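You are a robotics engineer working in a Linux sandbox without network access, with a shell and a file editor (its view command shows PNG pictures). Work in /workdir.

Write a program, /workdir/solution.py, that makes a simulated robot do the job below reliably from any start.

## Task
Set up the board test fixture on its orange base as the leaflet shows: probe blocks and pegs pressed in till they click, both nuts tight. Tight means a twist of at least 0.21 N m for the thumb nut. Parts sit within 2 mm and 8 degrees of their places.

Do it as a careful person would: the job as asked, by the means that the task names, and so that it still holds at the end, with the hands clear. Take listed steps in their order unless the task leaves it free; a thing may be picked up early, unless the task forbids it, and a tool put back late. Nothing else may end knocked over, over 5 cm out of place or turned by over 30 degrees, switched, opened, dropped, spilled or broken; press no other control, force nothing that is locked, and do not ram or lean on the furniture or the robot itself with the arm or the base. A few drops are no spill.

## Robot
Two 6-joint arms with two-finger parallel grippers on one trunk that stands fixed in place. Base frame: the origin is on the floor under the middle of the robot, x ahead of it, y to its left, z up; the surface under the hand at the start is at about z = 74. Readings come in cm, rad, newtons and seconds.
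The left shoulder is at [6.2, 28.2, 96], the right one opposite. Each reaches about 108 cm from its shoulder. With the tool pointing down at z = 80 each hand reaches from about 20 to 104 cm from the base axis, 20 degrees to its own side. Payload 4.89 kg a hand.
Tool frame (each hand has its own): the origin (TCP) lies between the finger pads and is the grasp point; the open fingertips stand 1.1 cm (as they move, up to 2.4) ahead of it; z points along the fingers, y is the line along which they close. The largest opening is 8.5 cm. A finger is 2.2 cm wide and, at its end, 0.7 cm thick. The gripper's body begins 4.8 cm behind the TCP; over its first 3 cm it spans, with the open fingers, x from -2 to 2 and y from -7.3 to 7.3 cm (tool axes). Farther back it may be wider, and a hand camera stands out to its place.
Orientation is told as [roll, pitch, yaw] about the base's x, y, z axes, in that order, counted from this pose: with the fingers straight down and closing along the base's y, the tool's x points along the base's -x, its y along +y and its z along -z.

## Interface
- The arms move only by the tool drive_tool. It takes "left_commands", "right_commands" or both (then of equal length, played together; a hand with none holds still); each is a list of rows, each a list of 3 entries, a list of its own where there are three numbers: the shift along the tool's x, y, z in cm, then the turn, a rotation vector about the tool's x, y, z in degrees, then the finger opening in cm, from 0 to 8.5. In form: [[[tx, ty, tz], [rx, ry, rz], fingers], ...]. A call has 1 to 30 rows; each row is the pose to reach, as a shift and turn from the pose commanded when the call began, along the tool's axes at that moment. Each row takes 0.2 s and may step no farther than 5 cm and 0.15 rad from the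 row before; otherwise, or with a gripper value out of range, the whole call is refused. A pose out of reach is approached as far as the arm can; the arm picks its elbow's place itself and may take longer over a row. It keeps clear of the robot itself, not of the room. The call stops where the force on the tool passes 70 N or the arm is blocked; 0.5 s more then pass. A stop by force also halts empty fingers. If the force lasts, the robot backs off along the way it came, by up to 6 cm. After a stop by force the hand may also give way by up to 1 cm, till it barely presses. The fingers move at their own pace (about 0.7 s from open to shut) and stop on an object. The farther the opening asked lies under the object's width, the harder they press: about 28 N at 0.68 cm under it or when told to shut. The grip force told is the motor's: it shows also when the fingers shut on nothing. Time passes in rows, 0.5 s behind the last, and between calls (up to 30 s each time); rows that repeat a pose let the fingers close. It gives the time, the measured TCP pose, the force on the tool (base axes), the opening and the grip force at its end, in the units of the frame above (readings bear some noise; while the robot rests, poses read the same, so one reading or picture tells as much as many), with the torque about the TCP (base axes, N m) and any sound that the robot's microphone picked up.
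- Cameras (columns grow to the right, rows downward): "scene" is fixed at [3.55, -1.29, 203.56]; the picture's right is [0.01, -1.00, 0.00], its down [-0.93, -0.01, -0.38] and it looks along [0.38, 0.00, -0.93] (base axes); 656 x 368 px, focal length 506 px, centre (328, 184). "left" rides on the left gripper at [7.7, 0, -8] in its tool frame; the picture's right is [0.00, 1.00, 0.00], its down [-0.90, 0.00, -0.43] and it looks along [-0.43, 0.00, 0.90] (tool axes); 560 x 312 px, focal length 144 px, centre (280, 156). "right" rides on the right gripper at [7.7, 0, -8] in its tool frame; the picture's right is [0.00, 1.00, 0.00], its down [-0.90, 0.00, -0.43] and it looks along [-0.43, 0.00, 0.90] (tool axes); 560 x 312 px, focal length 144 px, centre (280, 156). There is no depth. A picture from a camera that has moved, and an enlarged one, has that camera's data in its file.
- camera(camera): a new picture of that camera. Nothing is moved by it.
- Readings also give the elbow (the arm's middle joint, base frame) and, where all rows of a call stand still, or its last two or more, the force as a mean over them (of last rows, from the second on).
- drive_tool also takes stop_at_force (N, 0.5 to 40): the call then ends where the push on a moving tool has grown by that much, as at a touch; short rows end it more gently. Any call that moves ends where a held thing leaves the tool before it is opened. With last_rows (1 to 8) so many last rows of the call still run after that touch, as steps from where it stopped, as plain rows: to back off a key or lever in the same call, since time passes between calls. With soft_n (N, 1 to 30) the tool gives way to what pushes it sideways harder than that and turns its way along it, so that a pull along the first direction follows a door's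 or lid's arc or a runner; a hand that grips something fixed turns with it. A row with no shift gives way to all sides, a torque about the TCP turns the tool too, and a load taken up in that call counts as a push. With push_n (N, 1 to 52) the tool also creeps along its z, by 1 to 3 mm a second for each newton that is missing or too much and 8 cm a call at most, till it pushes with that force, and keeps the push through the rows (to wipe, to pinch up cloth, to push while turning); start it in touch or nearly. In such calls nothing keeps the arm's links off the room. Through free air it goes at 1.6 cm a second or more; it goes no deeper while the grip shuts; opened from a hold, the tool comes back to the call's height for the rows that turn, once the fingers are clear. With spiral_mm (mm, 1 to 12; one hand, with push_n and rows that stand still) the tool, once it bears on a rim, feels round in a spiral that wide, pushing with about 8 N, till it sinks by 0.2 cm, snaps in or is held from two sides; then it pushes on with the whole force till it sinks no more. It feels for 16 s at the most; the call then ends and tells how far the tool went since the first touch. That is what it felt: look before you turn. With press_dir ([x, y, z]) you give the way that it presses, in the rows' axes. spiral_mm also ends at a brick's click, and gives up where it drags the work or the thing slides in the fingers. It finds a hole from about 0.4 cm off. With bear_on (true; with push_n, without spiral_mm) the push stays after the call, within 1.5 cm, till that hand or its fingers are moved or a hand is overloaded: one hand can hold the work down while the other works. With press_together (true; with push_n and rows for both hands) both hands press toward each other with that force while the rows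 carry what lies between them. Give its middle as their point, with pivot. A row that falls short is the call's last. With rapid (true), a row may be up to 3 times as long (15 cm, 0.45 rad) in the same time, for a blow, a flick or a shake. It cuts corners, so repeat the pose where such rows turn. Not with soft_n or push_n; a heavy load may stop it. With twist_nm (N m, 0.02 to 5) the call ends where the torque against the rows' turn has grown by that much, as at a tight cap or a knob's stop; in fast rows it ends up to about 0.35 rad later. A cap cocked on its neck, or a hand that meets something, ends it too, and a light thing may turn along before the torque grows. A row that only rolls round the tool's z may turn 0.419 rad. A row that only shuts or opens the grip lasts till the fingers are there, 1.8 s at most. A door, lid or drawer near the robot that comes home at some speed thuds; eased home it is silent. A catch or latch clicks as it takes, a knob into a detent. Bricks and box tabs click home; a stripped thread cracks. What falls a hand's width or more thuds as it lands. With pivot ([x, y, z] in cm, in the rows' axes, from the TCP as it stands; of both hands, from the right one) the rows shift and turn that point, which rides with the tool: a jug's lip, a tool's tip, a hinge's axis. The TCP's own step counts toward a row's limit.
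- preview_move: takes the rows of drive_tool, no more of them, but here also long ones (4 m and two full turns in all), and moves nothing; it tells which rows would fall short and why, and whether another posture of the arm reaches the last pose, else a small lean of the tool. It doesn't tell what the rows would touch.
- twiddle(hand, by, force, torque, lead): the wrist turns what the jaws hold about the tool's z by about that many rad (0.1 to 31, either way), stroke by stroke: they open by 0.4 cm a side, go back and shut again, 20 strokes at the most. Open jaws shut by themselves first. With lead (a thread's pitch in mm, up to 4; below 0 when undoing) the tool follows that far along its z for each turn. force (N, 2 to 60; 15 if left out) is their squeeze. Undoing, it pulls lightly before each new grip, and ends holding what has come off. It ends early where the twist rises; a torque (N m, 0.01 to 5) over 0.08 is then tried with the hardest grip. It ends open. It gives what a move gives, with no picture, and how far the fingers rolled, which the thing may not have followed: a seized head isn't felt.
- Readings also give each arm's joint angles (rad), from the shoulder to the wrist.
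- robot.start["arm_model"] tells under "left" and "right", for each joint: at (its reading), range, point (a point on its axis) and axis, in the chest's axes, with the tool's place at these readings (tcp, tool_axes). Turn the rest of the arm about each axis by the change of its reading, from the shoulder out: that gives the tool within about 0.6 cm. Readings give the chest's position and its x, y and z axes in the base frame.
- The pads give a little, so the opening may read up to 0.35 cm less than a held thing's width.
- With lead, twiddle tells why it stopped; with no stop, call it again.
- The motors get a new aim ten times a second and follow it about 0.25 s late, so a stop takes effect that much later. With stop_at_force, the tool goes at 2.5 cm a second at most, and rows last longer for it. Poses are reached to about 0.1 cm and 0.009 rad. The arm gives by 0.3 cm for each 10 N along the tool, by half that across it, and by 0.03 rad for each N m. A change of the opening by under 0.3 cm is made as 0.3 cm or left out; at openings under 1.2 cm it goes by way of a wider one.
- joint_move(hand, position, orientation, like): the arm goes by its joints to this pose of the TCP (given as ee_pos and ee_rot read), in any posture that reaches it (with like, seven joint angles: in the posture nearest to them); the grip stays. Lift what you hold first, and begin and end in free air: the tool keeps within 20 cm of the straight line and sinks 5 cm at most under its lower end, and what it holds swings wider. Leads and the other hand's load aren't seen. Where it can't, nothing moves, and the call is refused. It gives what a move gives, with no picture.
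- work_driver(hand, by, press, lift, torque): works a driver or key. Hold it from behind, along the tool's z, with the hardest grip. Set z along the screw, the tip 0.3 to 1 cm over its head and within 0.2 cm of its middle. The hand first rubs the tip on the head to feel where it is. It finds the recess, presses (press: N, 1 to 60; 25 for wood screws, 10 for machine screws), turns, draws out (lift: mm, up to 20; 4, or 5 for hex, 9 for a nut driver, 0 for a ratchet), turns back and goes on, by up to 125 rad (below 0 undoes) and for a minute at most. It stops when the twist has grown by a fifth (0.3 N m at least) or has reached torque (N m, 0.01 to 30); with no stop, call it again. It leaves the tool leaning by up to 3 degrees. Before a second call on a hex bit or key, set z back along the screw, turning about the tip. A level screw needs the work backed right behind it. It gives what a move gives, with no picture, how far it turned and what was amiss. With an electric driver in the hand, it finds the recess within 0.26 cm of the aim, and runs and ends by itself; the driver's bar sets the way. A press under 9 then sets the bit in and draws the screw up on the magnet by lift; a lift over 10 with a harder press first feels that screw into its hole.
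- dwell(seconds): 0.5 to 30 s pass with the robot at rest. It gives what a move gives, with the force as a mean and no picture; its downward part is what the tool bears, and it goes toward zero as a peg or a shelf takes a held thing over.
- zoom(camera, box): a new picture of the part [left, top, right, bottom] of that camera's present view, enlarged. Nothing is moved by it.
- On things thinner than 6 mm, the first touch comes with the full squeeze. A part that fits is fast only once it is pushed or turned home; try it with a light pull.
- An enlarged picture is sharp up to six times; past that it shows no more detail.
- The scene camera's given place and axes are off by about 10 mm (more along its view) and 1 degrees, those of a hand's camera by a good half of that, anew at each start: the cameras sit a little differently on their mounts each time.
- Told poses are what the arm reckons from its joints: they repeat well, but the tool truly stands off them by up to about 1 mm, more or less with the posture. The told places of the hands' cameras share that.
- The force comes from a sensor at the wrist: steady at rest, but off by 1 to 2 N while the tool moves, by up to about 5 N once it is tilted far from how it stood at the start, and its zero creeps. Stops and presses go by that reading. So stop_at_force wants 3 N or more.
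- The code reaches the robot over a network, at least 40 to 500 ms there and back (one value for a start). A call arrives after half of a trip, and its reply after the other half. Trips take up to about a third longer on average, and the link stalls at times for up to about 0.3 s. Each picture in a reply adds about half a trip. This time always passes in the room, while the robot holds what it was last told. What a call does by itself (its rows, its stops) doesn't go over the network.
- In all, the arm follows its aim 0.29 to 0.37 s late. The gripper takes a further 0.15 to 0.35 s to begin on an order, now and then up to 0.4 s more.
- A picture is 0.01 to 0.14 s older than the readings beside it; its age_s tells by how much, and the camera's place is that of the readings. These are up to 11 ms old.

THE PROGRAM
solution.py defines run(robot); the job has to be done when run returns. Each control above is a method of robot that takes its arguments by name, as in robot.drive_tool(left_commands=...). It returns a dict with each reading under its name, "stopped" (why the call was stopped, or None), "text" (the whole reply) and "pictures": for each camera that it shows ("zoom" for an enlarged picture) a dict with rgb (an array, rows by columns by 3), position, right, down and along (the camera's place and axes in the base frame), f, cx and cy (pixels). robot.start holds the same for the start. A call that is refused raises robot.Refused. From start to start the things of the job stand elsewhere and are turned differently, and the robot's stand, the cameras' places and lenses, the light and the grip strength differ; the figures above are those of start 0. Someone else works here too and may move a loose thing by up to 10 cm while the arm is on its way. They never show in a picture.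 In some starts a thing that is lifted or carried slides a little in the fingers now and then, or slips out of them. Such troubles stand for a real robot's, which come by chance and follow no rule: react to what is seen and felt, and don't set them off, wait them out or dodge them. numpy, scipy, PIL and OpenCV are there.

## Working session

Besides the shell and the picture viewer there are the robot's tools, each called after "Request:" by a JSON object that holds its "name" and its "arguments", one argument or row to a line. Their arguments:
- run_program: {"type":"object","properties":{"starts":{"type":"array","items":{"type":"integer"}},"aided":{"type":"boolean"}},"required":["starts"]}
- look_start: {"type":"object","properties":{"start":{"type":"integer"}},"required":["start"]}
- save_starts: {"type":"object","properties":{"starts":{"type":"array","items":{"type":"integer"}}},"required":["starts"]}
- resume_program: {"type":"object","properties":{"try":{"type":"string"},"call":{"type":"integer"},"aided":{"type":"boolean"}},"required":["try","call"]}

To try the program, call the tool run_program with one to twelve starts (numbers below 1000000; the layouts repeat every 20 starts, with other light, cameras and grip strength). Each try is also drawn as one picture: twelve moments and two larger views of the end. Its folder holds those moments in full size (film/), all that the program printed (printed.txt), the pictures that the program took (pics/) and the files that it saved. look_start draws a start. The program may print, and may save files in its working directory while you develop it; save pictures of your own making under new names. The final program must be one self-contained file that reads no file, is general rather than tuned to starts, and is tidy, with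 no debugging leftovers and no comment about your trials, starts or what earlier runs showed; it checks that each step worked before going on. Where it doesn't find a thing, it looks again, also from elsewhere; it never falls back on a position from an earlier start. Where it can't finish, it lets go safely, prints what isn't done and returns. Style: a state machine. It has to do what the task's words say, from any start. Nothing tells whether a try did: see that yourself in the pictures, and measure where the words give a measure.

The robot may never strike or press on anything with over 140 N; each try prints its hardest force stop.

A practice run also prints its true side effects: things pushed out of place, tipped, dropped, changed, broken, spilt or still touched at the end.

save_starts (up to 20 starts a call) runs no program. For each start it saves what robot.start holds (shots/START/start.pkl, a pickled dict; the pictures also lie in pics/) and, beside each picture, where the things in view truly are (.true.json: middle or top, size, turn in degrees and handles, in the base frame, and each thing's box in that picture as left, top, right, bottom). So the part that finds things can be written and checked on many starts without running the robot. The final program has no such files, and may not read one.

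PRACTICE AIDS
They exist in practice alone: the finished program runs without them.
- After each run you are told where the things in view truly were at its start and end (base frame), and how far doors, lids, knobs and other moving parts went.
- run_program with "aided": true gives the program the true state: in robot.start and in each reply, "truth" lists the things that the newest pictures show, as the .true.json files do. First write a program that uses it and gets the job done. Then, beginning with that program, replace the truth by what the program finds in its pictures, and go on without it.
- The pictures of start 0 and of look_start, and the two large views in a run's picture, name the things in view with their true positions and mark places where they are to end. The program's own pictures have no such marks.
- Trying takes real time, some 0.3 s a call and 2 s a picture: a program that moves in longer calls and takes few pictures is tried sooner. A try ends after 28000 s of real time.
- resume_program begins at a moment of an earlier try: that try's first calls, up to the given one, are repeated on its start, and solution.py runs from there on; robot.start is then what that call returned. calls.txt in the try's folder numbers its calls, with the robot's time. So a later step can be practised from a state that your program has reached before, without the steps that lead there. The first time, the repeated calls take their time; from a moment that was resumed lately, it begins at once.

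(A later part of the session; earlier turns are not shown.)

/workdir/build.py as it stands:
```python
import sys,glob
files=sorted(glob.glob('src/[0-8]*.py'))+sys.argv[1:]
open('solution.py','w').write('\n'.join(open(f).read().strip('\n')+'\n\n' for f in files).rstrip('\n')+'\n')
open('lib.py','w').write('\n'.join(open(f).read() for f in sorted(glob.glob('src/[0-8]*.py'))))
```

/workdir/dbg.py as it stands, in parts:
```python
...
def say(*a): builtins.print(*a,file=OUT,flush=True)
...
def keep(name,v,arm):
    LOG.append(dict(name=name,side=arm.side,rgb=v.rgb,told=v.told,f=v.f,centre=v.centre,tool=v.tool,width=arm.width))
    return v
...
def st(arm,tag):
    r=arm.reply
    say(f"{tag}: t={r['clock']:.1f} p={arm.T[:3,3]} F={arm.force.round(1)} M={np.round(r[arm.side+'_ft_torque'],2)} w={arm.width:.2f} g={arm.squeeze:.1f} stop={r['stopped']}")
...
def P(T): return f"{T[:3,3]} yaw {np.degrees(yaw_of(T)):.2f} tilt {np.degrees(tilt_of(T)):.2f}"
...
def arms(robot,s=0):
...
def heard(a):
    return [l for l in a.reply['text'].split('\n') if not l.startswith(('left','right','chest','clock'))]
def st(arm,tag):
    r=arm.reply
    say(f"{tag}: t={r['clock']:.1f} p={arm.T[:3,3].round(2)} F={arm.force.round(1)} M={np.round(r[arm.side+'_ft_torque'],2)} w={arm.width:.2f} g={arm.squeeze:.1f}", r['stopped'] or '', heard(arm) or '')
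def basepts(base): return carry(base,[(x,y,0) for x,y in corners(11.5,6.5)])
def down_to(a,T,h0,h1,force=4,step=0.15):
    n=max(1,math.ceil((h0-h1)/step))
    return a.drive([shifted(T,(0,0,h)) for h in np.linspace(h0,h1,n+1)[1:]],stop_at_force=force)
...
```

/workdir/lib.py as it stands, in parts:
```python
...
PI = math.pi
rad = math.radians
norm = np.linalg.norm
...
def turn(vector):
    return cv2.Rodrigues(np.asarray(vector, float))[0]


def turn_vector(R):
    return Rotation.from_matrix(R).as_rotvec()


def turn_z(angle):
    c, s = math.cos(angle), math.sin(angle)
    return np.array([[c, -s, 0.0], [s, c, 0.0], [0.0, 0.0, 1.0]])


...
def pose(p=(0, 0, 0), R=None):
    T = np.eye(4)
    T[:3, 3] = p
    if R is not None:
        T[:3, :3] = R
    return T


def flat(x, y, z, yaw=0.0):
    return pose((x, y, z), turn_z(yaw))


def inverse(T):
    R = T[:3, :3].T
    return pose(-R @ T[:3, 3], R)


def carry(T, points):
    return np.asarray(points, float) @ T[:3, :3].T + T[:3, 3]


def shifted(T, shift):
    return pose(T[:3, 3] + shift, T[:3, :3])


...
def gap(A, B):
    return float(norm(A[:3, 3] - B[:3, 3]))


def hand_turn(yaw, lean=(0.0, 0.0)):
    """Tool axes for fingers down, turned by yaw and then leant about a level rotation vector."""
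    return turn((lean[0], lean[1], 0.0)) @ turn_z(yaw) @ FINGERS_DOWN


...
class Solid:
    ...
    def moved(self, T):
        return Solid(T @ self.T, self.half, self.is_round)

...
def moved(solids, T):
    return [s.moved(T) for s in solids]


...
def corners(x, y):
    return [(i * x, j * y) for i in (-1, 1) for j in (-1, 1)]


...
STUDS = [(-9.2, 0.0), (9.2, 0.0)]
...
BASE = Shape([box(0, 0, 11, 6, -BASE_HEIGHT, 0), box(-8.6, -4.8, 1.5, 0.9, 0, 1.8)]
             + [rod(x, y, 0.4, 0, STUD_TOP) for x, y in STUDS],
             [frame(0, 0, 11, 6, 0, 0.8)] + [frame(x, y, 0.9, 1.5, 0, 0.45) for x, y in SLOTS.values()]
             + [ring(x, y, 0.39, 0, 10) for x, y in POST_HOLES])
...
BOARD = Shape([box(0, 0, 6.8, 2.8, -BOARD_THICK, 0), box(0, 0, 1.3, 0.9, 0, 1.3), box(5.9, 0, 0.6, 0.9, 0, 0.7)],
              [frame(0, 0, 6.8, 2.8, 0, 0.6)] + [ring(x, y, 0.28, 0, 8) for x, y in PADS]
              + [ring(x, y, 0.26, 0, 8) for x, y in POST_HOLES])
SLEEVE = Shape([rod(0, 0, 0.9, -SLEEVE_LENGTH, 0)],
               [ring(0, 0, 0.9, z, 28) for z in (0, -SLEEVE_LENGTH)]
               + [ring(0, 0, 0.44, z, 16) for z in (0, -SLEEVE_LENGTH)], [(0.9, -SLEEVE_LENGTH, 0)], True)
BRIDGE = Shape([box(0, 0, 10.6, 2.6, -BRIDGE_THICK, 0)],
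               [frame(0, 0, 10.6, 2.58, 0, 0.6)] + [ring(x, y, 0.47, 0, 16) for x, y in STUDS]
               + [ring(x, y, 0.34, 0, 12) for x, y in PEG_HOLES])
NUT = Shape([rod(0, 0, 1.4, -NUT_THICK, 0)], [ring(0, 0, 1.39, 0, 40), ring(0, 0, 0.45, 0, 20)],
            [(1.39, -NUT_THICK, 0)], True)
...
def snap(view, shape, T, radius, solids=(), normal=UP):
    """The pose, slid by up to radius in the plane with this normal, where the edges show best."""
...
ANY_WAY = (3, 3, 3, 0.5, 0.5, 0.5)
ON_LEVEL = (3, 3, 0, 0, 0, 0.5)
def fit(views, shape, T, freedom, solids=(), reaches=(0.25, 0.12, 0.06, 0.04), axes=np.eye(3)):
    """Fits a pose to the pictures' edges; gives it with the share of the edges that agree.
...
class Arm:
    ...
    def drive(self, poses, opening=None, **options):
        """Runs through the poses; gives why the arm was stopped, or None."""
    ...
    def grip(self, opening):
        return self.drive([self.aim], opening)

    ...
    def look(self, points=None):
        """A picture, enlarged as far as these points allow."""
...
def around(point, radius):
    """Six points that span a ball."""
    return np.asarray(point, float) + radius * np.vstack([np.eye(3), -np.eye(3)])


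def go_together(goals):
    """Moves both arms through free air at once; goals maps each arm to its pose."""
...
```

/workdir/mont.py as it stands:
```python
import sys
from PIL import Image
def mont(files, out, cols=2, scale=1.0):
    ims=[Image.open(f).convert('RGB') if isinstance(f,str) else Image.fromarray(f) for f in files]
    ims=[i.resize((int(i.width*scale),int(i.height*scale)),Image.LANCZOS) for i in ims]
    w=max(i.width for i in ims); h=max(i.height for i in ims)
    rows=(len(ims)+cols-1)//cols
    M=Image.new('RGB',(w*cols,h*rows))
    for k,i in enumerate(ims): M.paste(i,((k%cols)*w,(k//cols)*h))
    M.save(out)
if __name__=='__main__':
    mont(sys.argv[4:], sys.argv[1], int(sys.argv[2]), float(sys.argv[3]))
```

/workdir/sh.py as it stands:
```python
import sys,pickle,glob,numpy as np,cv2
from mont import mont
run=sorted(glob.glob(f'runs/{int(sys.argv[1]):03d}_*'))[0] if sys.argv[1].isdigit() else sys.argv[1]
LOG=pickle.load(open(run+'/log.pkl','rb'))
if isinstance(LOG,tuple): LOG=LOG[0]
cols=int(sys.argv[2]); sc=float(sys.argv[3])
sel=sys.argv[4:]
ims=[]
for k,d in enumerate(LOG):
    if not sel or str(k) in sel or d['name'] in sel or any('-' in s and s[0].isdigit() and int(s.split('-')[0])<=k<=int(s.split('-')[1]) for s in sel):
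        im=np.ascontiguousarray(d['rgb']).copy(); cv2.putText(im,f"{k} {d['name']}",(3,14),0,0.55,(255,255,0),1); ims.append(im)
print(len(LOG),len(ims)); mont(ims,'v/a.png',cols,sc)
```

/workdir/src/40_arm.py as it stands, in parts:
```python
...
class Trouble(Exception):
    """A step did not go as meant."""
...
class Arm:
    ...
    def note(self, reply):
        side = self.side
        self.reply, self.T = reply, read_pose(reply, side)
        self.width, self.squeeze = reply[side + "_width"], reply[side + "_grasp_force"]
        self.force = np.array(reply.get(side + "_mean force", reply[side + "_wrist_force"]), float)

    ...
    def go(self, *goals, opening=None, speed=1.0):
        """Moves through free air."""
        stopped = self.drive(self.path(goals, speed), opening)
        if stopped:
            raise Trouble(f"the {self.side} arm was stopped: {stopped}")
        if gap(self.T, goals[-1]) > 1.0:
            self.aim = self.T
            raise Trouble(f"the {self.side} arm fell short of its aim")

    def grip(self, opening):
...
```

View /workdir/v/a.png

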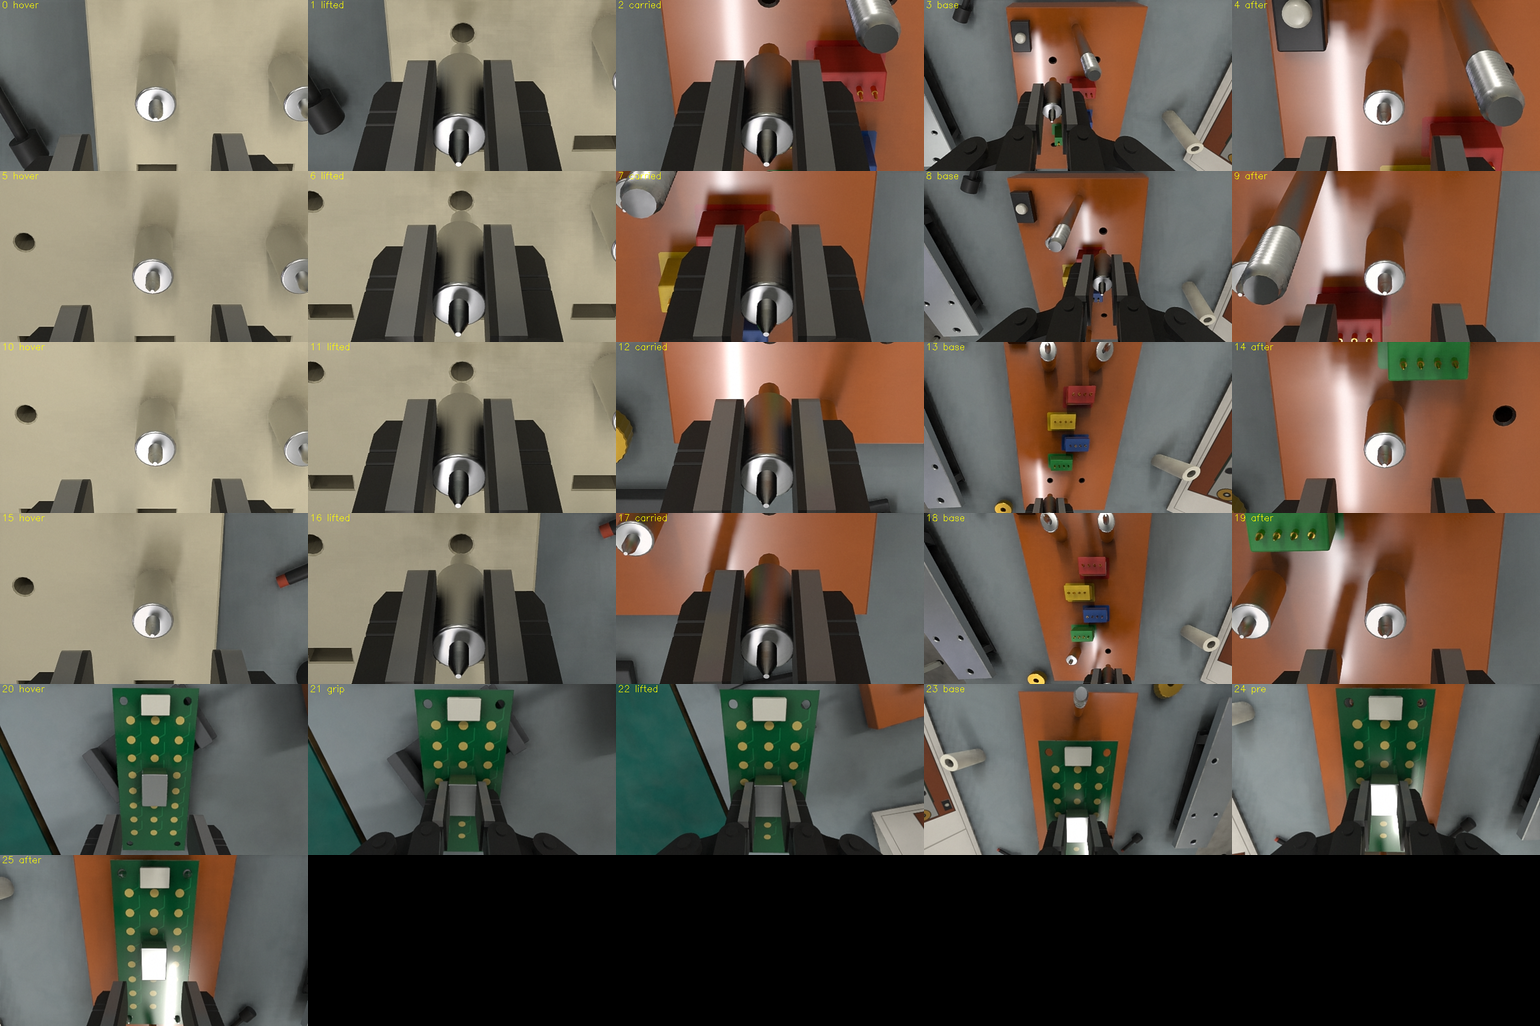

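```bash
cd /workdir && tail -2 runs/010_start0/calls.txt; python - <<'EOF'
s=open('dbg.py').read()
s=s.replace("""r['stopped'] or '', heard(arm) or '')""","""'|'.join(l.replace('the commanded pose is now the measured one','').replace("the commanded pose now lies on the row's line, as far along as the tool got",'').replace('the force on the tool changed by as much as was asked','force') for l in heard(arm)))""")
open('dbg.py','w').write(s)
EOF
cat > x3.py <<'EOF'
def go(robot):
    L,R,base=arms(robot)
    a=R
    def lookbase(held,shape):
        v=keep('base',a.look(basepts(base)),a)
        bs,sh=fit([v],BASE,base,ON_LEVEL,moved(shape.solids,a.T@held)+moved(BOARD.solids,base@pose((0,0,2.6)))); say('  base',P(bs),sh)
        return bs
    for k,(xy,stud) in enumerate(zip(((77.4,-6.2),(43.4,-24.1)),STUDS)):
        p=flat(*xy,79.2,PI/2 if k==0 else 0)
        G=pose((0,0,-0.3),hand_turn(0))
        T=p@G
        a.go(shifted(T,(0,0,14)),shifted(T,(0,0,5.5)),opening=3.6)
        v=keep('hover',a.look(around(p[:3,3]+[0,0,-2],3.5)),a)
        b2,sh=fit([v],SLEEVE,snap(v,SLEEVE,p,0.5),(3,3,0,0,0,0)); say('sleeve fit',P(b2),sh)
        T=b2@G
        a.go(shifted(T,(0,0,2)),T); st(a,'at')
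        a.grip(0); st(a,'grip')
        held=inverse(a.T)@b2; held[1,3]=0
        a.go(shifted(T,(0,0,2)),speed=0.2); st(a,'lift')
        keep('lifted',a.look(around((a.T@held)[:3,3]+[0,0,-2],3.5)),a)
        a.go(shifted(T,(0,0,15)))
        sl=base@flat(*stud,5.2,PI/2)
        T=sl@G
        a.go(shifted(T,(0,0,11)),shifted(T,(0,0,10)))
        keep('carried',a.look(around((a.T@held)[:3,3]+[0,0,-4],3.5)),a)
        bs=lookbase(held,SLEEVE)
        sl=bs@flat(*stud,5.2)
        T=shifted(T,sl[:3,3]-(T@held)[:3,3]); T=shifted(T,(0.25*k,0,0))
        a.go(shifted(T,(0,0,8.5))); st(a,' pre')
        keep('pre',a.look(around((a.T@held)[:3,3]+[0,0,-4],3.5)),a)
        say('  aim',T[:3,3])
        s=down_to(a,T,8.5,7.0); st(a,' down')
        if s:
            a.drive([a.aim]*2,push_n=6,spiral_mm=4); st(a,' spiral')
        T=pose(np.r_[a.T[:2,3],T[2,3]],T[:3,:3])
        if a.T[2,3]-T[2,3]>0.5:
            s=down_to(a,T,a.T[2,3]-T[2,3],0.5,6,0.5); st(a,' down')
            s=down_to(a,T,0.5,-0.6); st(a,' down')
        a.grip(3.0); st(a,'open')
        a.go(shifted(a.aim,(0,0,6.5)))
        keep('after',a.look(around(sl[:3,3],4.0)),a)
        a.go(shifted(T,(0,0,11)))
    br=flat(44.9,-2.3,76.8,rad(-87+180))
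    G=pose((0,0,1.15),hand_turn(0))
    T=br@G
    a.go(shifted(T,(0,0,15)),shifted(T,(0,0,8)),opening=7.4)
    pts=[(x,y,0) for x,y in corners(11,3)]
    v=keep('hover',a.look(carry(br,pts)),a)
    b2,sh=fit([v],BRIDGE,snap(v,BRIDGE,br,0.5),ON_LEVEL); say('bridge',P(b2),sh)
    T=b2@G
    a.go(shifted(T,(0,0,2)),T); st(a,'at')
    a.grip(0); st(a,'grip')
    held=inverse(a.T)@b2
    a.go(shifted(T,(0,0,2)),speed=0.2); st(a,'lift')
    a.go(shifted(T,(0,0,12)))
    v=keep('lifted',a.look(carry(a.T@held,pts)),a)
    b3,sh=fit([v],BRIDGE,a.T@held,ANY_WAY); say(held,inverse(a.T)@b3,sh)
    goal=flat(0,0,6.2,PI)
    T=base@goal@inverse(held)
    a.go(shifted(T,(0,0,5)))
    bs=lookbase(held,BRIDGE)
    v=keep('carried',a.look(carry(a.T@held,pts)),a)
    b3,sh=fit([v],BRIDGE,a.T@held,ANY_WAY); say(inverse(a.T)@b3,sh)
    held=inverse(a.T)@b3
    T=bs@goal@inverse(held); say('aim',T[:3,3])
    a.go(shifted(T,(0,0,3.3))); st(a,'pre')
    keep('pre',a.look(carry(a.T@held,pts)),a)
    s=down_to(a,T,3.3,1.8); st(a,' down')
    if s:
        keep('stop',a.look(carry(a.T@held,pts)),a)
        a.drive([a.aim]*2,push_n=8,spiral_mm=4); st(a,' spiral')
    else:
        s=down_to(a,T,1.8,-0.6); st(a,' down')
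    a.grip(6.6); st(a,'open')
    a.go(shifted(a.aim,(0,0,8)))
    keep('after',a.look(carry(bs@goal,pts)),a)
EOF
python build.py dbg.py x3.py
```

```text
206 260.9 s zoom
207 262.3 s drive_tool
```

Request:
{"name": "resume_program", "arguments": {
  "try": "010_start0",
  "call": 207
}}

```text
start 0: the program crashed; ended at 285 s after 17 calls; force stops 0; side effects: tf spacer0 is still touched; picture: runs/011_start0/film.png
truly, at the start (base frame, cm): fixture base middle [63.7, -2.0, 79.6], turned -90.0 degrees; support post middle [53.8, 20.5, 79.0], turned -90.0 degrees; support post middle [58.4, 20.5, 79.0], turned -90.0 degrees; support post middle [63.0, 20.5, 79.0], turned -90.0 degrees; support post middle [67.6, 20.5, 79.0], turned -90.0 degrees; main board middle [69.5, -24.6, 76.4], turned 158.0 degrees; pressure bridge middle [44.9, -2.3, 76.3], turned -87.0 degrees; spacer sleeve middle [77.4, -6.2, 76.6], turned -59.0 degrees; spacer sleeve middle [43.4, -24.1, 76.6], turned 101.0 degrees; blue probe block middle [53.8, 16.0, 78.7], turned -90.0 degrees; red probe block middle [58.4, 16.0, 78.7], turned -90.0 degrees; green probe block middle [63.0, 16.0, 78.7], turned -90.0 degrees; yellow probe block middle [67.6, 16.0, 78.7], turned -90.0 degrees; pressure peg middle [53.5, 9.5, 74.6], turned 61.0 degrees; pressure peg middle [47.1, 16.4, 74.6], turned 114.0 degrees; pressure peg middle [75.2, 20.0, 74.6], turned -150.0 degrees
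truly, at the end (base frame, cm): fixture base middle [63.7, -2.0, 79.6], turned -90.0 degrees; support post middle [61.6, 4.0, 78.2], turned -91.0 degrees; support post middle [65.8, 4.0, 78.2], turned -106.0 degrees; support post middle [61.6, -8.0, 78.2], turned -90.0 degrees; main board middle [63.7, -2.0, 80.3], turned -90.0 degrees; pressure bridge middle [44.9, -2.3, 76.3], turned -87.0 degrees; spacer sleeve middle [63.7, 7.1, 86.0], turned -149.0 degrees; blue probe block middle [64.5, -3.1, 77.9], turned -89.0 degrees; red probe block middle [64.5, 1.3, 77.9], turned -90.0 degrees; green probe block middle [62.9, -5.3, 77.9], turned -89.0 degrees; yellow probe block middle [62.9, -0.9, 77.9], turned -90.0 degrees; pressure peg middle [53.5, 9.5, 74.6], turned 61.0 degrees; pressure peg middle [47.1, 16.4, 74.6], turned 114.0 degrees; pressure peg middle [75.2, 20.0, 74.6], turned -150.0 degrees; pressure peg middle [76.7, 12.9, 74.6], turned -34.0 degrees; thumb nut middle [53.7, -14.4, 74.7], turned 65.0 degrees
Traceback (most recent call last):
  File "solution.py", line 758, in run
    try: go(robot)
         ~~^^^^^^^
  File "solution.py", line 809, in go
    s=down_to(a,T,0.5,-0.6); st(a,' down')
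  File "solution.py", line 768, in down_to
    return a.drive([shifted(T,(0,0,h)) for h in np.linspace(h0,h1,n+1)[1:]],stop_at_force=force)
           ~~~~~~~^^^^^^^^^^^^^^^^^^^^^^^^^^^^^^^^^^^^^^^^^^^^^^^^^^^^^^^^^^^^^^^^^^^^^^^^^^^^^^
  File "solution.py", line 657, in drive
    reply = self.robot.drive_tool(**{self.side + "_commands": self.rows(some, [opening] * len(some))}, **options)
Refused: row 1 steps farther than a row can; nothing moved
```

```bash
cd /workdir && cut -c1-260 runs/011_start0/log.txt; python sh.py 11 5 0.55
```

```text
sleeve fit [77.465 -6.146 79.2  ] yaw 90.00 tilt 0.00 0.9819819819819819
at: t=267.5 p=[77.48 -6.3  78.88] F=[0.  0.6 0.3] M=[-0.08 -0.01  0.02] w=3.60 g=0.0 
grip: t=269.1 p=[77.48 -6.3  78.87] F=[0.3 0.4 0.7] M=[-0.03  0.06  0.02] w=1.79 g=27.7 
lift: t=270.6 p=[77.44 -6.34 80.87] F=[-0.3  0.3  0.4] M=[-0.04 -0.07 -0.01] w=1.79 g=27.3 
  base [63.749 -2.018 77.2  ] yaw -89.74 tilt 0.00 0.6701030927835051
 pre: t=276.9 p=[63.61  7.16 90.53] F=[0.  0.4 0. ] M=[-0.05 -0.01  0.02] w=1.79 g=27.7 
  aim [63.556  7.181 82.069]
 down: t=279.0 p=[63.64  7.13 90.06] F=[-0.2  0.5  0.4] M=[-0.07 -0.06  0.04] w=1.79 g=27.6 stopped in row 7 (right hand): force; 
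 spiral: t=283.8 p=[63.54  7.2  88.28] F=[-0.8  0.   4.1] M=[-0.02 -0.02  0.03] w=1.79 g=27.4 the right tool went since the first touch: [-0.09, 0.06, -1.8]|stopped in row 2 (right hand): it sank and bears again, or is held from two sides; 
 down: t=285.0 p=[63.56  7.21 88.24] F=[0.5 0.7 0.1] M=[-0.05  0.08  0.01] w=1.79 g=28.5 stopped in row 3 (right hand): force; 
5 5
```

View /workdir/v/a.png

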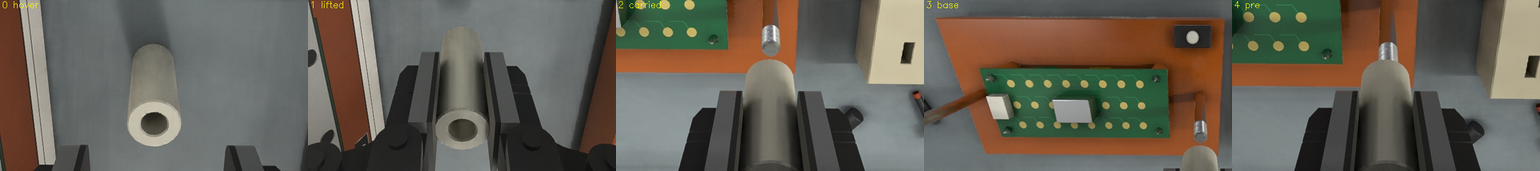

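```bash
cd /workdir && tail -3 runs/011_start0/calls.txt; cat > x4.py <<'EOF'
def go(robot):
    L,R,base=arms(robot)
    a=R; st(a,'start')
    L.go(pose((58,26,90),hand_turn(-PI/2,(-0.9,0))))
    v=keep('side',L.look(around((63.7,7.2,83.5),3)),L)
    T=a.T
    for h in (0.1,0.2,0.3,0.4,0.5):
        a.drive([shifted(T,(0,0,-h))]*3); st(a,f'h{h}')
        if a.T[2,3]<T[2,3]-0.3: break
    a.aim=a.T
    a.drive([a.aim]*2,push_n=8,spiral_mm=2); st(a,' spiral')
    v=keep('side',L.look(around((63.7,7.2,83.5),3)),L)
EOF
python build.py dbg.py x4.py
```

```text
221 279.0 s drive_tool
222 283.8 s drive_tool
223 285.0 s drive_tool
```

Request:
{"name": "resume_program", "arguments": {
  "try": "011_start0",
  "call": 223
}}

```text
start 0: the program ran to its end; ended at 304 s after 8 calls; force stops 0; side effects: tf spacer0 is still touched; picture: runs/012_start0/film.png
truly, at the start (base frame, cm): fixture base middle [63.7, -2.0, 79.6], turned -90.0 degrees; support post middle [53.8, 20.5, 79.0], turned -90.0 degrees; support post middle [58.4, 20.5, 79.0], turned -90.0 degrees; support post middle [63.0, 20.5, 79.0], turned -90.0 degrees; support post middle [67.6, 20.5, 79.0], turned -90.0 degrees; main board middle [69.5, -24.6, 76.4], turned 158.0 degrees; pressure bridge middle [44.9, -2.3, 76.3], turned -87.0 degrees; spacer sleeve middle [77.4, -6.2, 76.6], turned -59.0 degrees; spacer sleeve middle [43.4, -24.1, 76.6], turned 101.0 degrees; blue probe block middle [53.8, 16.0, 78.7], turned -90.0 degrees; red probe block middle [58.4, 16.0, 78.7], turned -90.0 degrees; green probe block middle [63.0, 16.0, 78.7], turned -90.0 degrees; yellow probe block middle [67.6, 16.0, 78.7], turned -90.0 degrees; pressure peg middle [53.5, 9.5, 74.6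], turned 61.0 degrees; pressure peg middle [47.1, 16.4, 74.6], turned 114.0 degrees; pressure peg middle [75.2, 20.0, 74.6], turned -150.0 degrees
truly, at the end (base frame, cm): fixture base middle [63.7, -2.0, 79.6], turned -90.0 degrees; support post middle [61.6, 4.0, 78.2], turned -91.0 degrees; support post middle [65.8, 4.0, 78.2], turned -106.0 degrees; support post middle [61.6, -8.0, 78.2], turned -90.0 degrees; support post middle [65.8, -8.0, 78.2], turned -90.0 degrees; main board middle [63.7, -2.0, 80.3], turned -90.0 degrees; pressure bridge middle [44.9, -2.3, 76.3], turned -87.0 degrees; spacer sleeve middle [63.7, 7.2, 79.8], turned -140.0 degrees; spacer sleeve middle [43.4, -24.1, 76.6], turned 101.0 degrees; red probe block middle [64.5, 1.3, 77.9], turned -90.0 degrees; green probe block middle [62.9, -5.3, 77.9], turned -89.0 degrees; yellow probe block middle [62.9, -0.9, 77.9], turned -90.0 degrees; pressure peg middle [53.5, 9.5, 74.6], turned 61.0 degrees; pressure peg middle [47.1, 16.4, 74.6], turned 114.0 degrees; pressure peg middle [75.2, 20.0, 74.6], turned -150.0 degrees; pressure peg middle [76.7, 12.9, 74.6], turned -34.0 degrees
```

```bash
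cd /workdir && cut -c1-260 runs/012_start0/log.txt; python sh.py 12 2 1
```

```text
start: t=286.1 p=[63.56  7.19 88.25] F=[0.3 0.4 0.3] M=[-0.06  0.05  0.01] w=1.79 g=27.6 
h0.1: t=292.2 p=[63.56  7.18 88.14] F=[0.2 0.2 0.9] M=[-0.02  0.01  0.01] w=1.79 g=27.0 
h0.2: t=293.6 p=[63.55  7.2  88.06] F=[0.4 0.6 0.6] M=[-0.12  0.01  0.02] w=1.79 g=27.8 
h0.3: t=295.0 p=[63.55  7.15 87.94] F=[0.3 0.3 0.5] M=[-0.02  0.04  0.01] w=1.79 g=27.6 
 spiral: t=304.2 p=[63.45  7.19 82.05] F=[-0.7  0.5  5.2] M=[-0.06 -0.14  0.  ] w=1.76 g=28.0 the right tool went since the first touch: [-0.1, -0.03, -0.01]|stopped in row 2 (right hand): it sank and bears again, or is held from two sides; 
2 2
```

View /workdir/v/a.png

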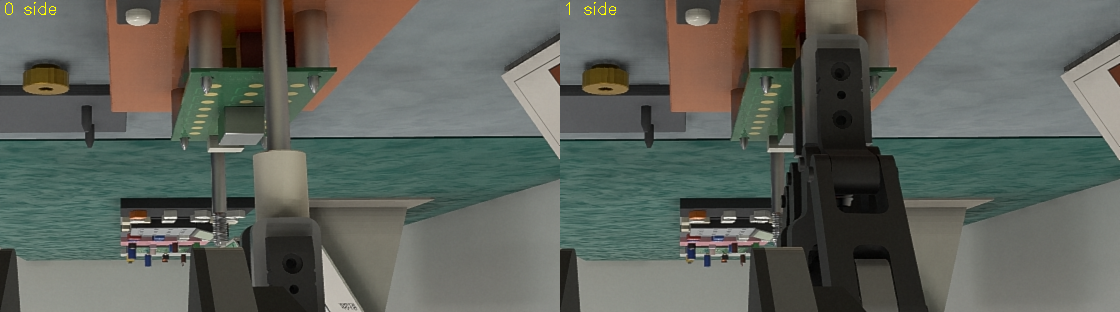

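```bash
cd /workdir && python - <<'EOF'
s=open('x3.py').read()
s=s.replace("""    a=R
""","""    a=R
    a.grip(3.0); go_together({L:pose((50,36,103),hand_turn(0)),R:shifted(a.T,(0,0,11))})
    def sink(z,n=8):
        for _ in range(4):
            if a.T[2,3]<z+0.25: break
            a.drive([a.aim]*2,push_n=n,spiral_mm=4); st(a,' spiral')
""",1)
s=s.replace("""        p=flat(*xy,79.2""","""        if k==0: continue
        p=flat(*xy,79.2""")
i=s.index("        s=down_to(a,T,8.5,7.0)"); j=s.index("        a.grip(3.0); st(a,'open')")
s=s[:i]+"        sink(T[2,3])\n"+s[j:]
s=s.replace("""        a.drive([a.aim]*2,push_n=8,spiral_mm=4); st(a,' spiral')
    else:""","""        sink(T[2,3])
    else:""")
open('x3.py','w').write(s)
EOF
python build.py dbg.py x3.py; tail -1 runs/012_start0/calls.txt
```

```text
231 304.4 s zoom
```

Request:
{"name": "resume_program", "arguments": {
  "try": "012_start0",
  "call": 231
}}

```text
start 0: the program ran to its end; ended at 382 s after 38 calls; force stops 0; side effects: none; picture: runs/013_start0/film.png
truly, at the start (base frame, cm): fixture base middle [63.7, -2.0, 79.6], turned -90.0 degrees; support post middle [53.8, 20.5, 79.0], turned -90.0 degrees; support post middle [58.4, 20.5, 79.0], turned -90.0 degrees; support post middle [63.0, 20.5, 79.0], turned -90.0 degrees; support post middle [67.6, 20.5, 79.0], turned -90.0 degrees; main board middle [69.5, -24.6, 76.4], turned 158.0 degrees; pressure bridge middle [44.9, -2.3, 76.3], turned -87.0 degrees; spacer sleeve middle [77.4, -6.2, 76.6], turned -59.0 degrees; spacer sleeve middle [43.4, -24.1, 76.6], turned 101.0 degrees; blue probe block middle [53.8, 16.0, 78.7], turned -90.0 degrees; red probe block middle [58.4, 16.0, 78.7], turned -90.0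 degrees; green probe block middle [63.0, 16.0, 78.7], turned -90.0 degrees; yellow probe block middle [67.6, 16.0, 78.7], turned -90.0 degrees; pressure peg middle [53.5, 9.5, 74.6], turned 61.0 degrees; pressure peg middle [47.1, 16.4, 74.6], turned 114.0 degrees; pressure peg middle [75.2, 20.0, 74.6], turned -150.0 degrees
truly, at the end (base frame, cm): fixture base middle [63.7, -2.0, 79.6], turned -90.0 degrees; support post middle [61.6, 4.0, 78.2], turned -91.0 degrees; support post middle [61.6, -8.0, 78.2], turned -90.0 degrees; main board middle [63.7, -2.0, 80.3], turned -90.0 degrees; pressure bridge middle [63.7, -2.0, 82.9], turned -90.0 degrees; spacer sleeve middle [63.7, 7.2, 79.8], turned -149.0 degrees; spacer sleeve middle [63.7, -11.2, 79.8], turned 104.0 degrees; pressure peg middle [53.5, 9.5, 74.6], turned 61.0 degrees; pressure peg middle [47.1, 16.4, 74.6], turned 114.0 degrees; pressure peg middle [75.2, 20.0, 74.6], turned -150.0 degrees; pressure peg middle [76.7, 12.9, 74.6], turned -34.0 degrees; thumb nut middle [53.7, -14.4, 74.7], turned 65.0 degrees; bridge rest middle [44.9, -2.3, 74.9], turned -85.0 degrees; cream pin tray middle [60.7, 20.5, 76.0], turned -90.0 degrees; board rest middle [66.6, -24.6, 74.9], turned -74.0 degrees; fixture leaflet middle [91.7, 5.9, 87.3], turned -90.0 degrees
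```

```bash
cd /workdir && cut -c1-260 runs/013_start0/log.txt; python sh.py 13 4 0.7; tail -1 runs/013_start0/calls.txt
```

```text
sleeve fit [ 43.441 -24.074  79.2  ] yaw 0.00 tilt 0.00 0.954954954954955
at: t=328.0 p=[ 43.9  -24.39  78.5 ] F=[-0.1  0.   0.5] M=[ 0.01 -0.03  0.02] w=3.60 g=0.0 
grip: t=329.4 p=[ 43.89 -24.39  78.5 ] F=[-0.4  0.1  0.5] M=[ 0.03 -0.11  0.02] w=1.76 g=27.5 
lift: t=330.8 p=[ 43.9  -24.36  80.48] F=[ 0.2  0.4 -0.3] M=[-0.06  0.03 -0.01] w=1.76 g=27.4 
  base [63.746 -1.985 77.2  ] yaw -89.93 tilt 0.00 0.8297872340425532
 pre: t=336.0 p=[ 64.74 -11.12  89.7 ] F=[-0.2  0.3  0.4] M=[-0.05 -0.03  0.01] w=1.76 g=27.7 
  aim [ 64.456 -11.185  81.704]
 spiral: t=348.2 p=[ 64.19 -11.08  87.8 ] F=[0.  0.2 7.6] M=[-0.08  0.    0.01] w=1.76 g=27.8 the right tool went since the first touch: [-0.56, 0.05, -1.8]|stopped in row 2 (right hand): it sank and bears again, or is held from two sides; 
 spiral: t=355.7 p=[ 64.18 -11.11  81.5 ] F=[-0.5 -0.4  3.8] M=[-0.01 -0.05  0.01] w=1.76 g=27.7 the right tool went since the first touch: [-0.02, -0.05, -6.33]|stopped in row 2 (right hand): it sank and bears again, or is held from two sides; 
open: t=357.1 p=[ 64.19 -11.16  81.51] F=[ 0.1 -1.   1.2] M=[-0.07 -0.03  0.  ] w=2.92 g=0.1 
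bridge [44.981 -2.304 76.8  ] yaw 93.13 tilt 0.00 0.8867924528301887
at: t=364.9 p=[45.03 -2.24 77.9 ] F=[-0.2 -0.1  0.9] M=[ 0.01 -0.05  0.02] w=7.40 g=0.0 
grip: t=367.2 p=[45.02 -2.24 77.9 ] F=[-0.4  0.1  0.9] M=[ 0.01 -0.07  0.03] w=5.20 g=27.4 
lift: t=368.6 p=[45.01 -2.27 79.92] F=[ 0.   0.3 -2.5] M=[-0.04  0.01  0.  ] w=5.20 g=27.3 
[[-1.     0.006  0.002  0.06 ]
 [ 0.006  1.     0.002  0.04 ]
 [-0.002  0.002 -1.     1.1  ]
 [ 0.     0.     0.     1.   ]] [[-1.     0.003  0.013  0.051]
 [ 0.003  1.     0.005  0.041]
 [-0.013  0.005 -1.     1.046]
 [ 0.     0.     0.     1.   ]] 0.7553956834532374
  base [63.798 -1.987 77.2  ] yaw -90.19 tilt 0.00 1.0
[[-1.    -0.001  0.013  0.073]
 [-0.     1.     0.009  0.002]
 [-0.013  0.009 -1.     1.054]
 [ 0.     0.     0.     1.   ]] 0.8633093525179856
aim [63.81  -1.9   84.453]
pre: t=373.4 p=[63.8  -1.93 87.79] F=[ 0.1 -0.3 -1.6] M=[0.06 0.01 0.01] w=5.20 g=27.1 
 down: t=376.4 p=[63.8  -1.92 86.22] F=[-2.5 -0.3 -1.1] M=[ 0.02 -0.02  0.22] w=5.20 g=27.7 
 down: t=379.2 p=[63.77 -1.9  85.04] F=[-0.1 -0.4 -1.7] M=[ 0.   -0.02  0.  ] w=5.20 g=27.2 stopped in row 11 (right hand): force; 
open: t=381.0 p=[63.77 -1.89 85.04] F=[ 0.  -0.1 -0.2] M=[0.02 0.03 0.03] w=6.64 g=0.1 
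12 12
269 382.3 s zoom
```

View /workdir/v/a.png

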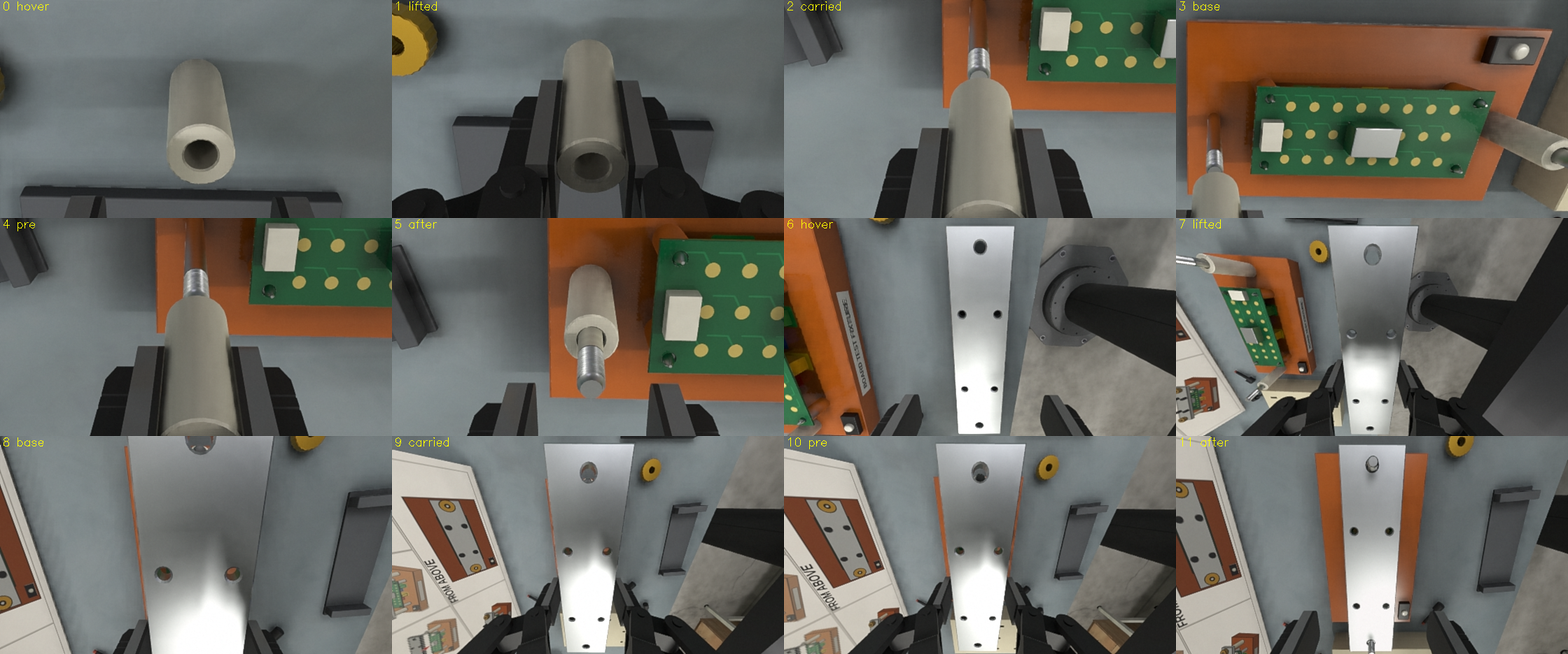

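```bash
cd /workdir && python - <<'EOF'
s=open('src/40_arm.py').read()
s=s.replace('''        if gap(self.T, goals[-1]) > 1.0:
            self.aim = self.T
            raise Trouble(f"the {self.side} arm fell short of its aim")
''','''        self.reckon()
        if gap(self.T, goals[-1]) > 1.5:
            raise Trouble(f"the {self.side} arm fell short of its aim")

    def reckon(self):
        """Draws the reckoned command toward the measured pose, which only scatters about the true command."""
        off = inverse(self.aim) @ self.T
        shift, spin = off[:3, 3], turn_vector(off[:3, :3])
        self.aim = self.aim @ pose(shift * (1 if norm(shift) > 0.15 else 0.35), turn(spin * (1 if norm(spin) > 0.01 else 0.35)))

    def settle(self, T, speed=1.0):
        """Moves to a pose and takes out what it missed it by."""
        for _ in range(3):
            self.go(T, speed=speed)
            if norm((self.T - T)[:2, 3]) < 0.06 and gap(self.T, T) < 0.1:
                break
''')
open('src/40_arm.py','w').write(s)
EOF
cat > x5.py <<'EOF'
def go(robot):
    L,R,base=arms(robot)
    a=R
    BR=base@pose((0,0,6.2))
    a.go(shifted(a.T,(0,0,3)))
    for k,(xy,stud) in enumerate(zip(((53.7,-14.4),),STUDS[::-1])):
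        p=flat(*xy,75.4,0)
        G=pose((0,0,1.2),hand_turn(0))
        T=p@G
        a.go(shifted(T,(0,0,18)),shifted(T,(0,0,8.5)),opening=4.4)
        v=keep('hover',a.look(around(p[:3,3],2.5)),a)
        b2,sh=fit([v],NUT,snap(v,NUT,p,0.5),(3,3,0,0,0,0)); say('nut fit',P(b2),sh)
        T=b2@G
        a.settle(shifted(T,(0,0,2))); a.go(T); st(a,'at')
        a.grip(0); st(a,'grip')
        held=inverse(a.T)@b2; held[1,3]=0
        a.go(shifted(T,(0,0,2)),speed=0.2); st(a,'lift')
        keep('lifted',a.look(around((a.T@held)[:3,3],2.5)),a)
        a.go(shifted(T,(0,0,16)))
        sl=base@flat(*stud,9.4,PI/2)
        T=sl@G
        a.go(shifted(T,(0,0,5)))
        v=keep('base',a.look(basepts(BR)),a)
        br,sh=fit([v],BRIDGE,BR,ON_LEVEL,moved(NUT.solids,a.T@held)); say('  bridge',P(br),sh)
        sl=br@flat(*stud,3.2)
        T=shifted(T,sl[:3,3]-(T@held)[:3,3])
        a.settle(shifted(T,(0,0,0.5))); st(a,' pre')
        keep('pre',a.look(around((a.T@held)[:3,3]+[0,0,-1.5],2.5)),a)
        say('  aim',T[:3,3])
        for h in (0.2,0,-0.2,-0.4,-0.6):
            a.drive([shifted(T,(0,0,h))]*3); st(a,f'  h{h}')
            if a.force[2]>6: break
        a.drive([a.aim]*2,push_n=5,spiral_mm=3); st(a,' spiral')
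        keep('on',a.look(around((a.T@held)[:3,3]+[0,0,-1.5],2.5)),a)
        L.go(pose((58,26,92),hand_turn(PI/2,(-0.7,0))))
        pt=around(carry(base,(9.2,0,7.5)),2.5)
        keep('side',L.look(pt),L)
        for i in range(3):
            r=robot.twiddle(hand='right',by=6.28,lead=1.25,torque=0.25); a.note(r); a.aim=a.T; st(a,'twiddle'); say(a.reply['right_ee_rot'])
            keep('tw',a.look(pt),a)
            keep('side',L.look(pt),L)
EOF
python build.py dbg.py x5.py
```

```text
(no output)
```

Request:
{"name": "resume_program", "arguments": {
  "try": "013_start0",
  "call": 269
}}

```text
start 0: the program ran to its end; ended at 514 s after 34 calls; force stops 0; side effects: none; picture: runs/014_start0/film.png
truly, at the start (base frame, cm): fixture base middle [63.7, -2.0, 79.6], turned -90.0 degrees; support post middle [53.8, 20.5, 79.0], turned -90.0 degrees; support post middle [58.4, 20.5, 79.0], turned -90.0 degrees; support post middle [63.0, 20.5, 79.0], turned -90.0 degrees; support post middle [67.6, 20.5, 79.0], turned -90.0 degrees; main board middle [69.5, -24.6, 76.4], turned 158.0 degrees; pressure bridge middle [44.9, -2.3, 76.3], turned -87.0 degrees; spacer sleeve middle [77.4, -6.2, 76.6], turned -59.0 degrees; spacer sleeve middle [43.4, -24.1, 76.6], turned 101.0 degrees; blue probe block middle [53.8, 16.0, 78.7], turned -90.0 degrees; red probe block middle [58.4, 16.0, 78.7], turned -90.0 degrees; green probe block middle [63.0, 16.0, 78.7], turned -90.0 degrees; yellow probe block middle [67.6, 16.0, 78.7], turned -90.0 degrees; pressure peg middle [53.5, 9.5, 74.6], turned 61.0 degrees; pressure peg middle [47.1, 16.4, 74.6], turned 114.0 degrees; pressure peg middle [75.2, 20.0, 74.6], turned -150.0 degrees
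truly, at the end (base frame, cm): fixture base middle [63.7, -2.0, 79.6], turned -90.0 degrees; support post middle [61.6, 4.0, 78.2], turned -91.0 degrees; support post middle [65.8, 4.0, 78.2], turned -106.0 degrees; support post middle [61.5, -8.0, 78.2], turned -90.0 degrees; main board middle [63.7, -1.9, 80.3], turned -90.0 degrees; pressure bridge middle [63.7, -2.0, 82.9], turned -90.0 degrees; spacer sleeve middle [63.7, 7.2, 79.8], turned -150.0 degrees; spacer sleeve middle [63.6, -11.2, 79.8], turned 104.0 degrees; pressure peg middle [53.5, 9.5, 74.6], turned 61.0 degrees; pressure peg middle [47.1, 16.4, 74.6], turned 114.0 degrees; pressure peg middle [75.2, 20.0, 74.6], turned -150.0 degrees; pressure peg middle [76.7, 12.9, 74.6], turned -34.0 degrees; thumb nut middle [63.6, -11.2, 84.5], turned 75.0 degrees; cream pin tray middle [60.7, 20.5, 76.0], turned -90.0 degrees; board rest middle [66.6, -24.6, 74.9], turned -74.0 degrees; spacer holder middle [53.2, -24.5, 75.3], turned -90.0 degrees
```

```bash
cd /workdir && cut -c1-400 runs/014_start0/log.txt; python sh.py 14 4 0.7; tail -1 runs/014_start0/calls.txt
```

```text
nut fit [ 53.73  -14.373  75.4  ] yaw 0.00 tilt 0.00 0.9054054054054054
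at: t=396.6 p=[ 53.7  -14.35  76.62] F=[0.3 0.1 0.8] M=[-0.02  0.03  0.  ] w=4.45 g=0.1 
grip: t=398.2 p=[ 53.68 -14.35  76.61] F=[-0.  -0.3  0.8] M=[0.03 0.02 0.01] w=2.76 g=27.8 
lift: t=399.6 p=[ 53.71 -14.41  78.6 ] F=[ 0.5 -0.3  0.6] M=[0.05 0.06 0.  ] w=2.76 g=27.8 
  bridge [63.77  -1.926 83.4  ] yaw -90.24 tilt 0.00 0.8095238095238095
 pre: t=404.0 p=[ 63.67 -11.18  88.28] F=[ 0.1  0.3 -0.1] M=[-0.03  0.    0.02] w=2.76 g=27.2 
  aim [ 63.683 -11.126  87.81 ]
  h0.2: t=405.6 p=[ 63.64 -11.16  88.07] F=[-0.2  0.1  0.4] M=[-0.06 -0.05  0.02] w=2.76 g=27.9 
  h0: t=407.0 p=[ 63.64 -11.17  87.83] F=[-0.1  0.7  0.5] M=[-0.12 -0.05  0.02] w=2.76 g=27.8 
  h-0.2: t=408.4 p=[ 63.64 -11.14  87.62] F=[ 0.2  0.4 -0.1] M=[-0.04  0.02  0.01] w=2.76 g=27.7 
  h-0.4: t=409.8 p=[ 63.65 -11.14  87.4 ] F=[0.1 0.6 0.4] M=[-0.09  0.04  0.02] w=2.76 g=27.4 
  h-0.6: t=411.2 p=[ 63.64 -11.15  87.19] F=[0.1 0.4 0.2] M=[-0.06 -0.03  0.01] w=2.76 g=27.5 
 spiral: t=417.3 p=[ 63.62 -11.17  86.61] F=[ 0.1 -0.   4.2] M=[-0.09  0.01 -0.02] w=2.76 g=27.5 the right tool went since the first touch: [0.0, 0.0, -0.09]|stopped in row 2 (right hand): it sank and bears again, or is held from two sides; 
twiddle: t=451.9 p=[ 63.66 -11.17  86.5 ] F=[-0.5  0.5  0.4] M=[-0.02 -0.07  0.  ] w=4.12 g=0.2 fingers rolled: 6.283|strokes: 4
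[0.005, -0.002, 0.0]
twiddle: t=482.6 p=[ 63.7  -11.19  86.38] F=[0.1 0.5 0.1] M=[-0.08  0.06  0.01] w=4.12 g=0.1 fingers rolled: 6.283|strokes: 4
[0.014, -0.004, 0.002]
twiddle: t=513.9 p=[ 63.7  -11.19  86.27] F=[-0.4  0.6  0.2] M=[-0.09 -0.08  0.  ] w=4.12 g=0.0 fingers rolled: 6.283|strokes: 4
[0.017, 0.0, 0.009]
12 12
303 514.2 s zoom
```

View /workdir/v/a.png

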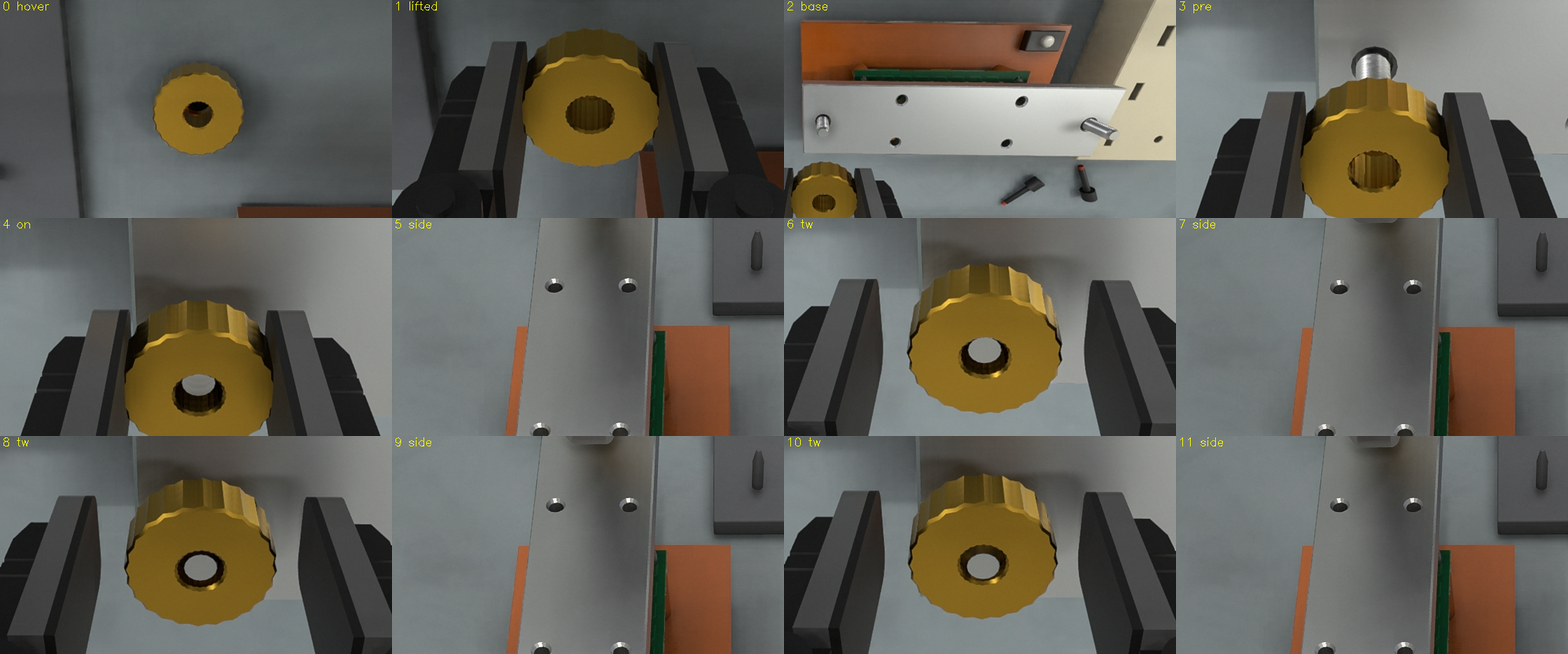

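```bash
cd /workdir && cat > x6.py <<'EOF'
def go(robot):
    L,R,base=arms(robot)
    a=R
    L.go(pose((50,36,103),hand_turn(0)))
    pt=around(carry(base,(9.2,0,7.5)),2.5)
    for i in range(4):
        a.settle(pose((63.64,-11.17,a.T[2,3]),hand_turn(0)))
        r=robot.twiddle(hand='right',by=15,lead=1.0,torque=0.3); a.note(r); a.aim=a.T; a.opening=a.width; st(a,'twiddle'); say(a.reply['right_ee_rot'], {k:v for k,v in r.items() if not k.startswith(('left','right','chest','text'))})
        v=keep('tw',a.look(pt),a)
        n,sh=fit([v],NUT,flat(63.64,-11.17,85.0),(0,0,1,0,0,0),reaches=(0.4,0.25,0.12,0.06)); say(P(n),sh)
        if r['stopped']: break
    a.settle(pose((63.64,-11.17,a.T[2,3]),hand_turn(0)))
    a.grip(0); st(a,'grip')
    T=a.aim
    for ang in np.arange(1,12)*0.015:
        a.drive([T@pose((0,0,0),turn_z(ang))]*3); st(a,f'{ang:.3f} {a.reply["right_ee_rot"][2]}')
        if abs(a.reply['right_ft_torque'][2])>0.33: break
    a.grip(4.2)
    a.go(shifted(a.T,(0,0,8)))
EOF
python build.py dbg.py x6.py
```

```text
(no output)
```

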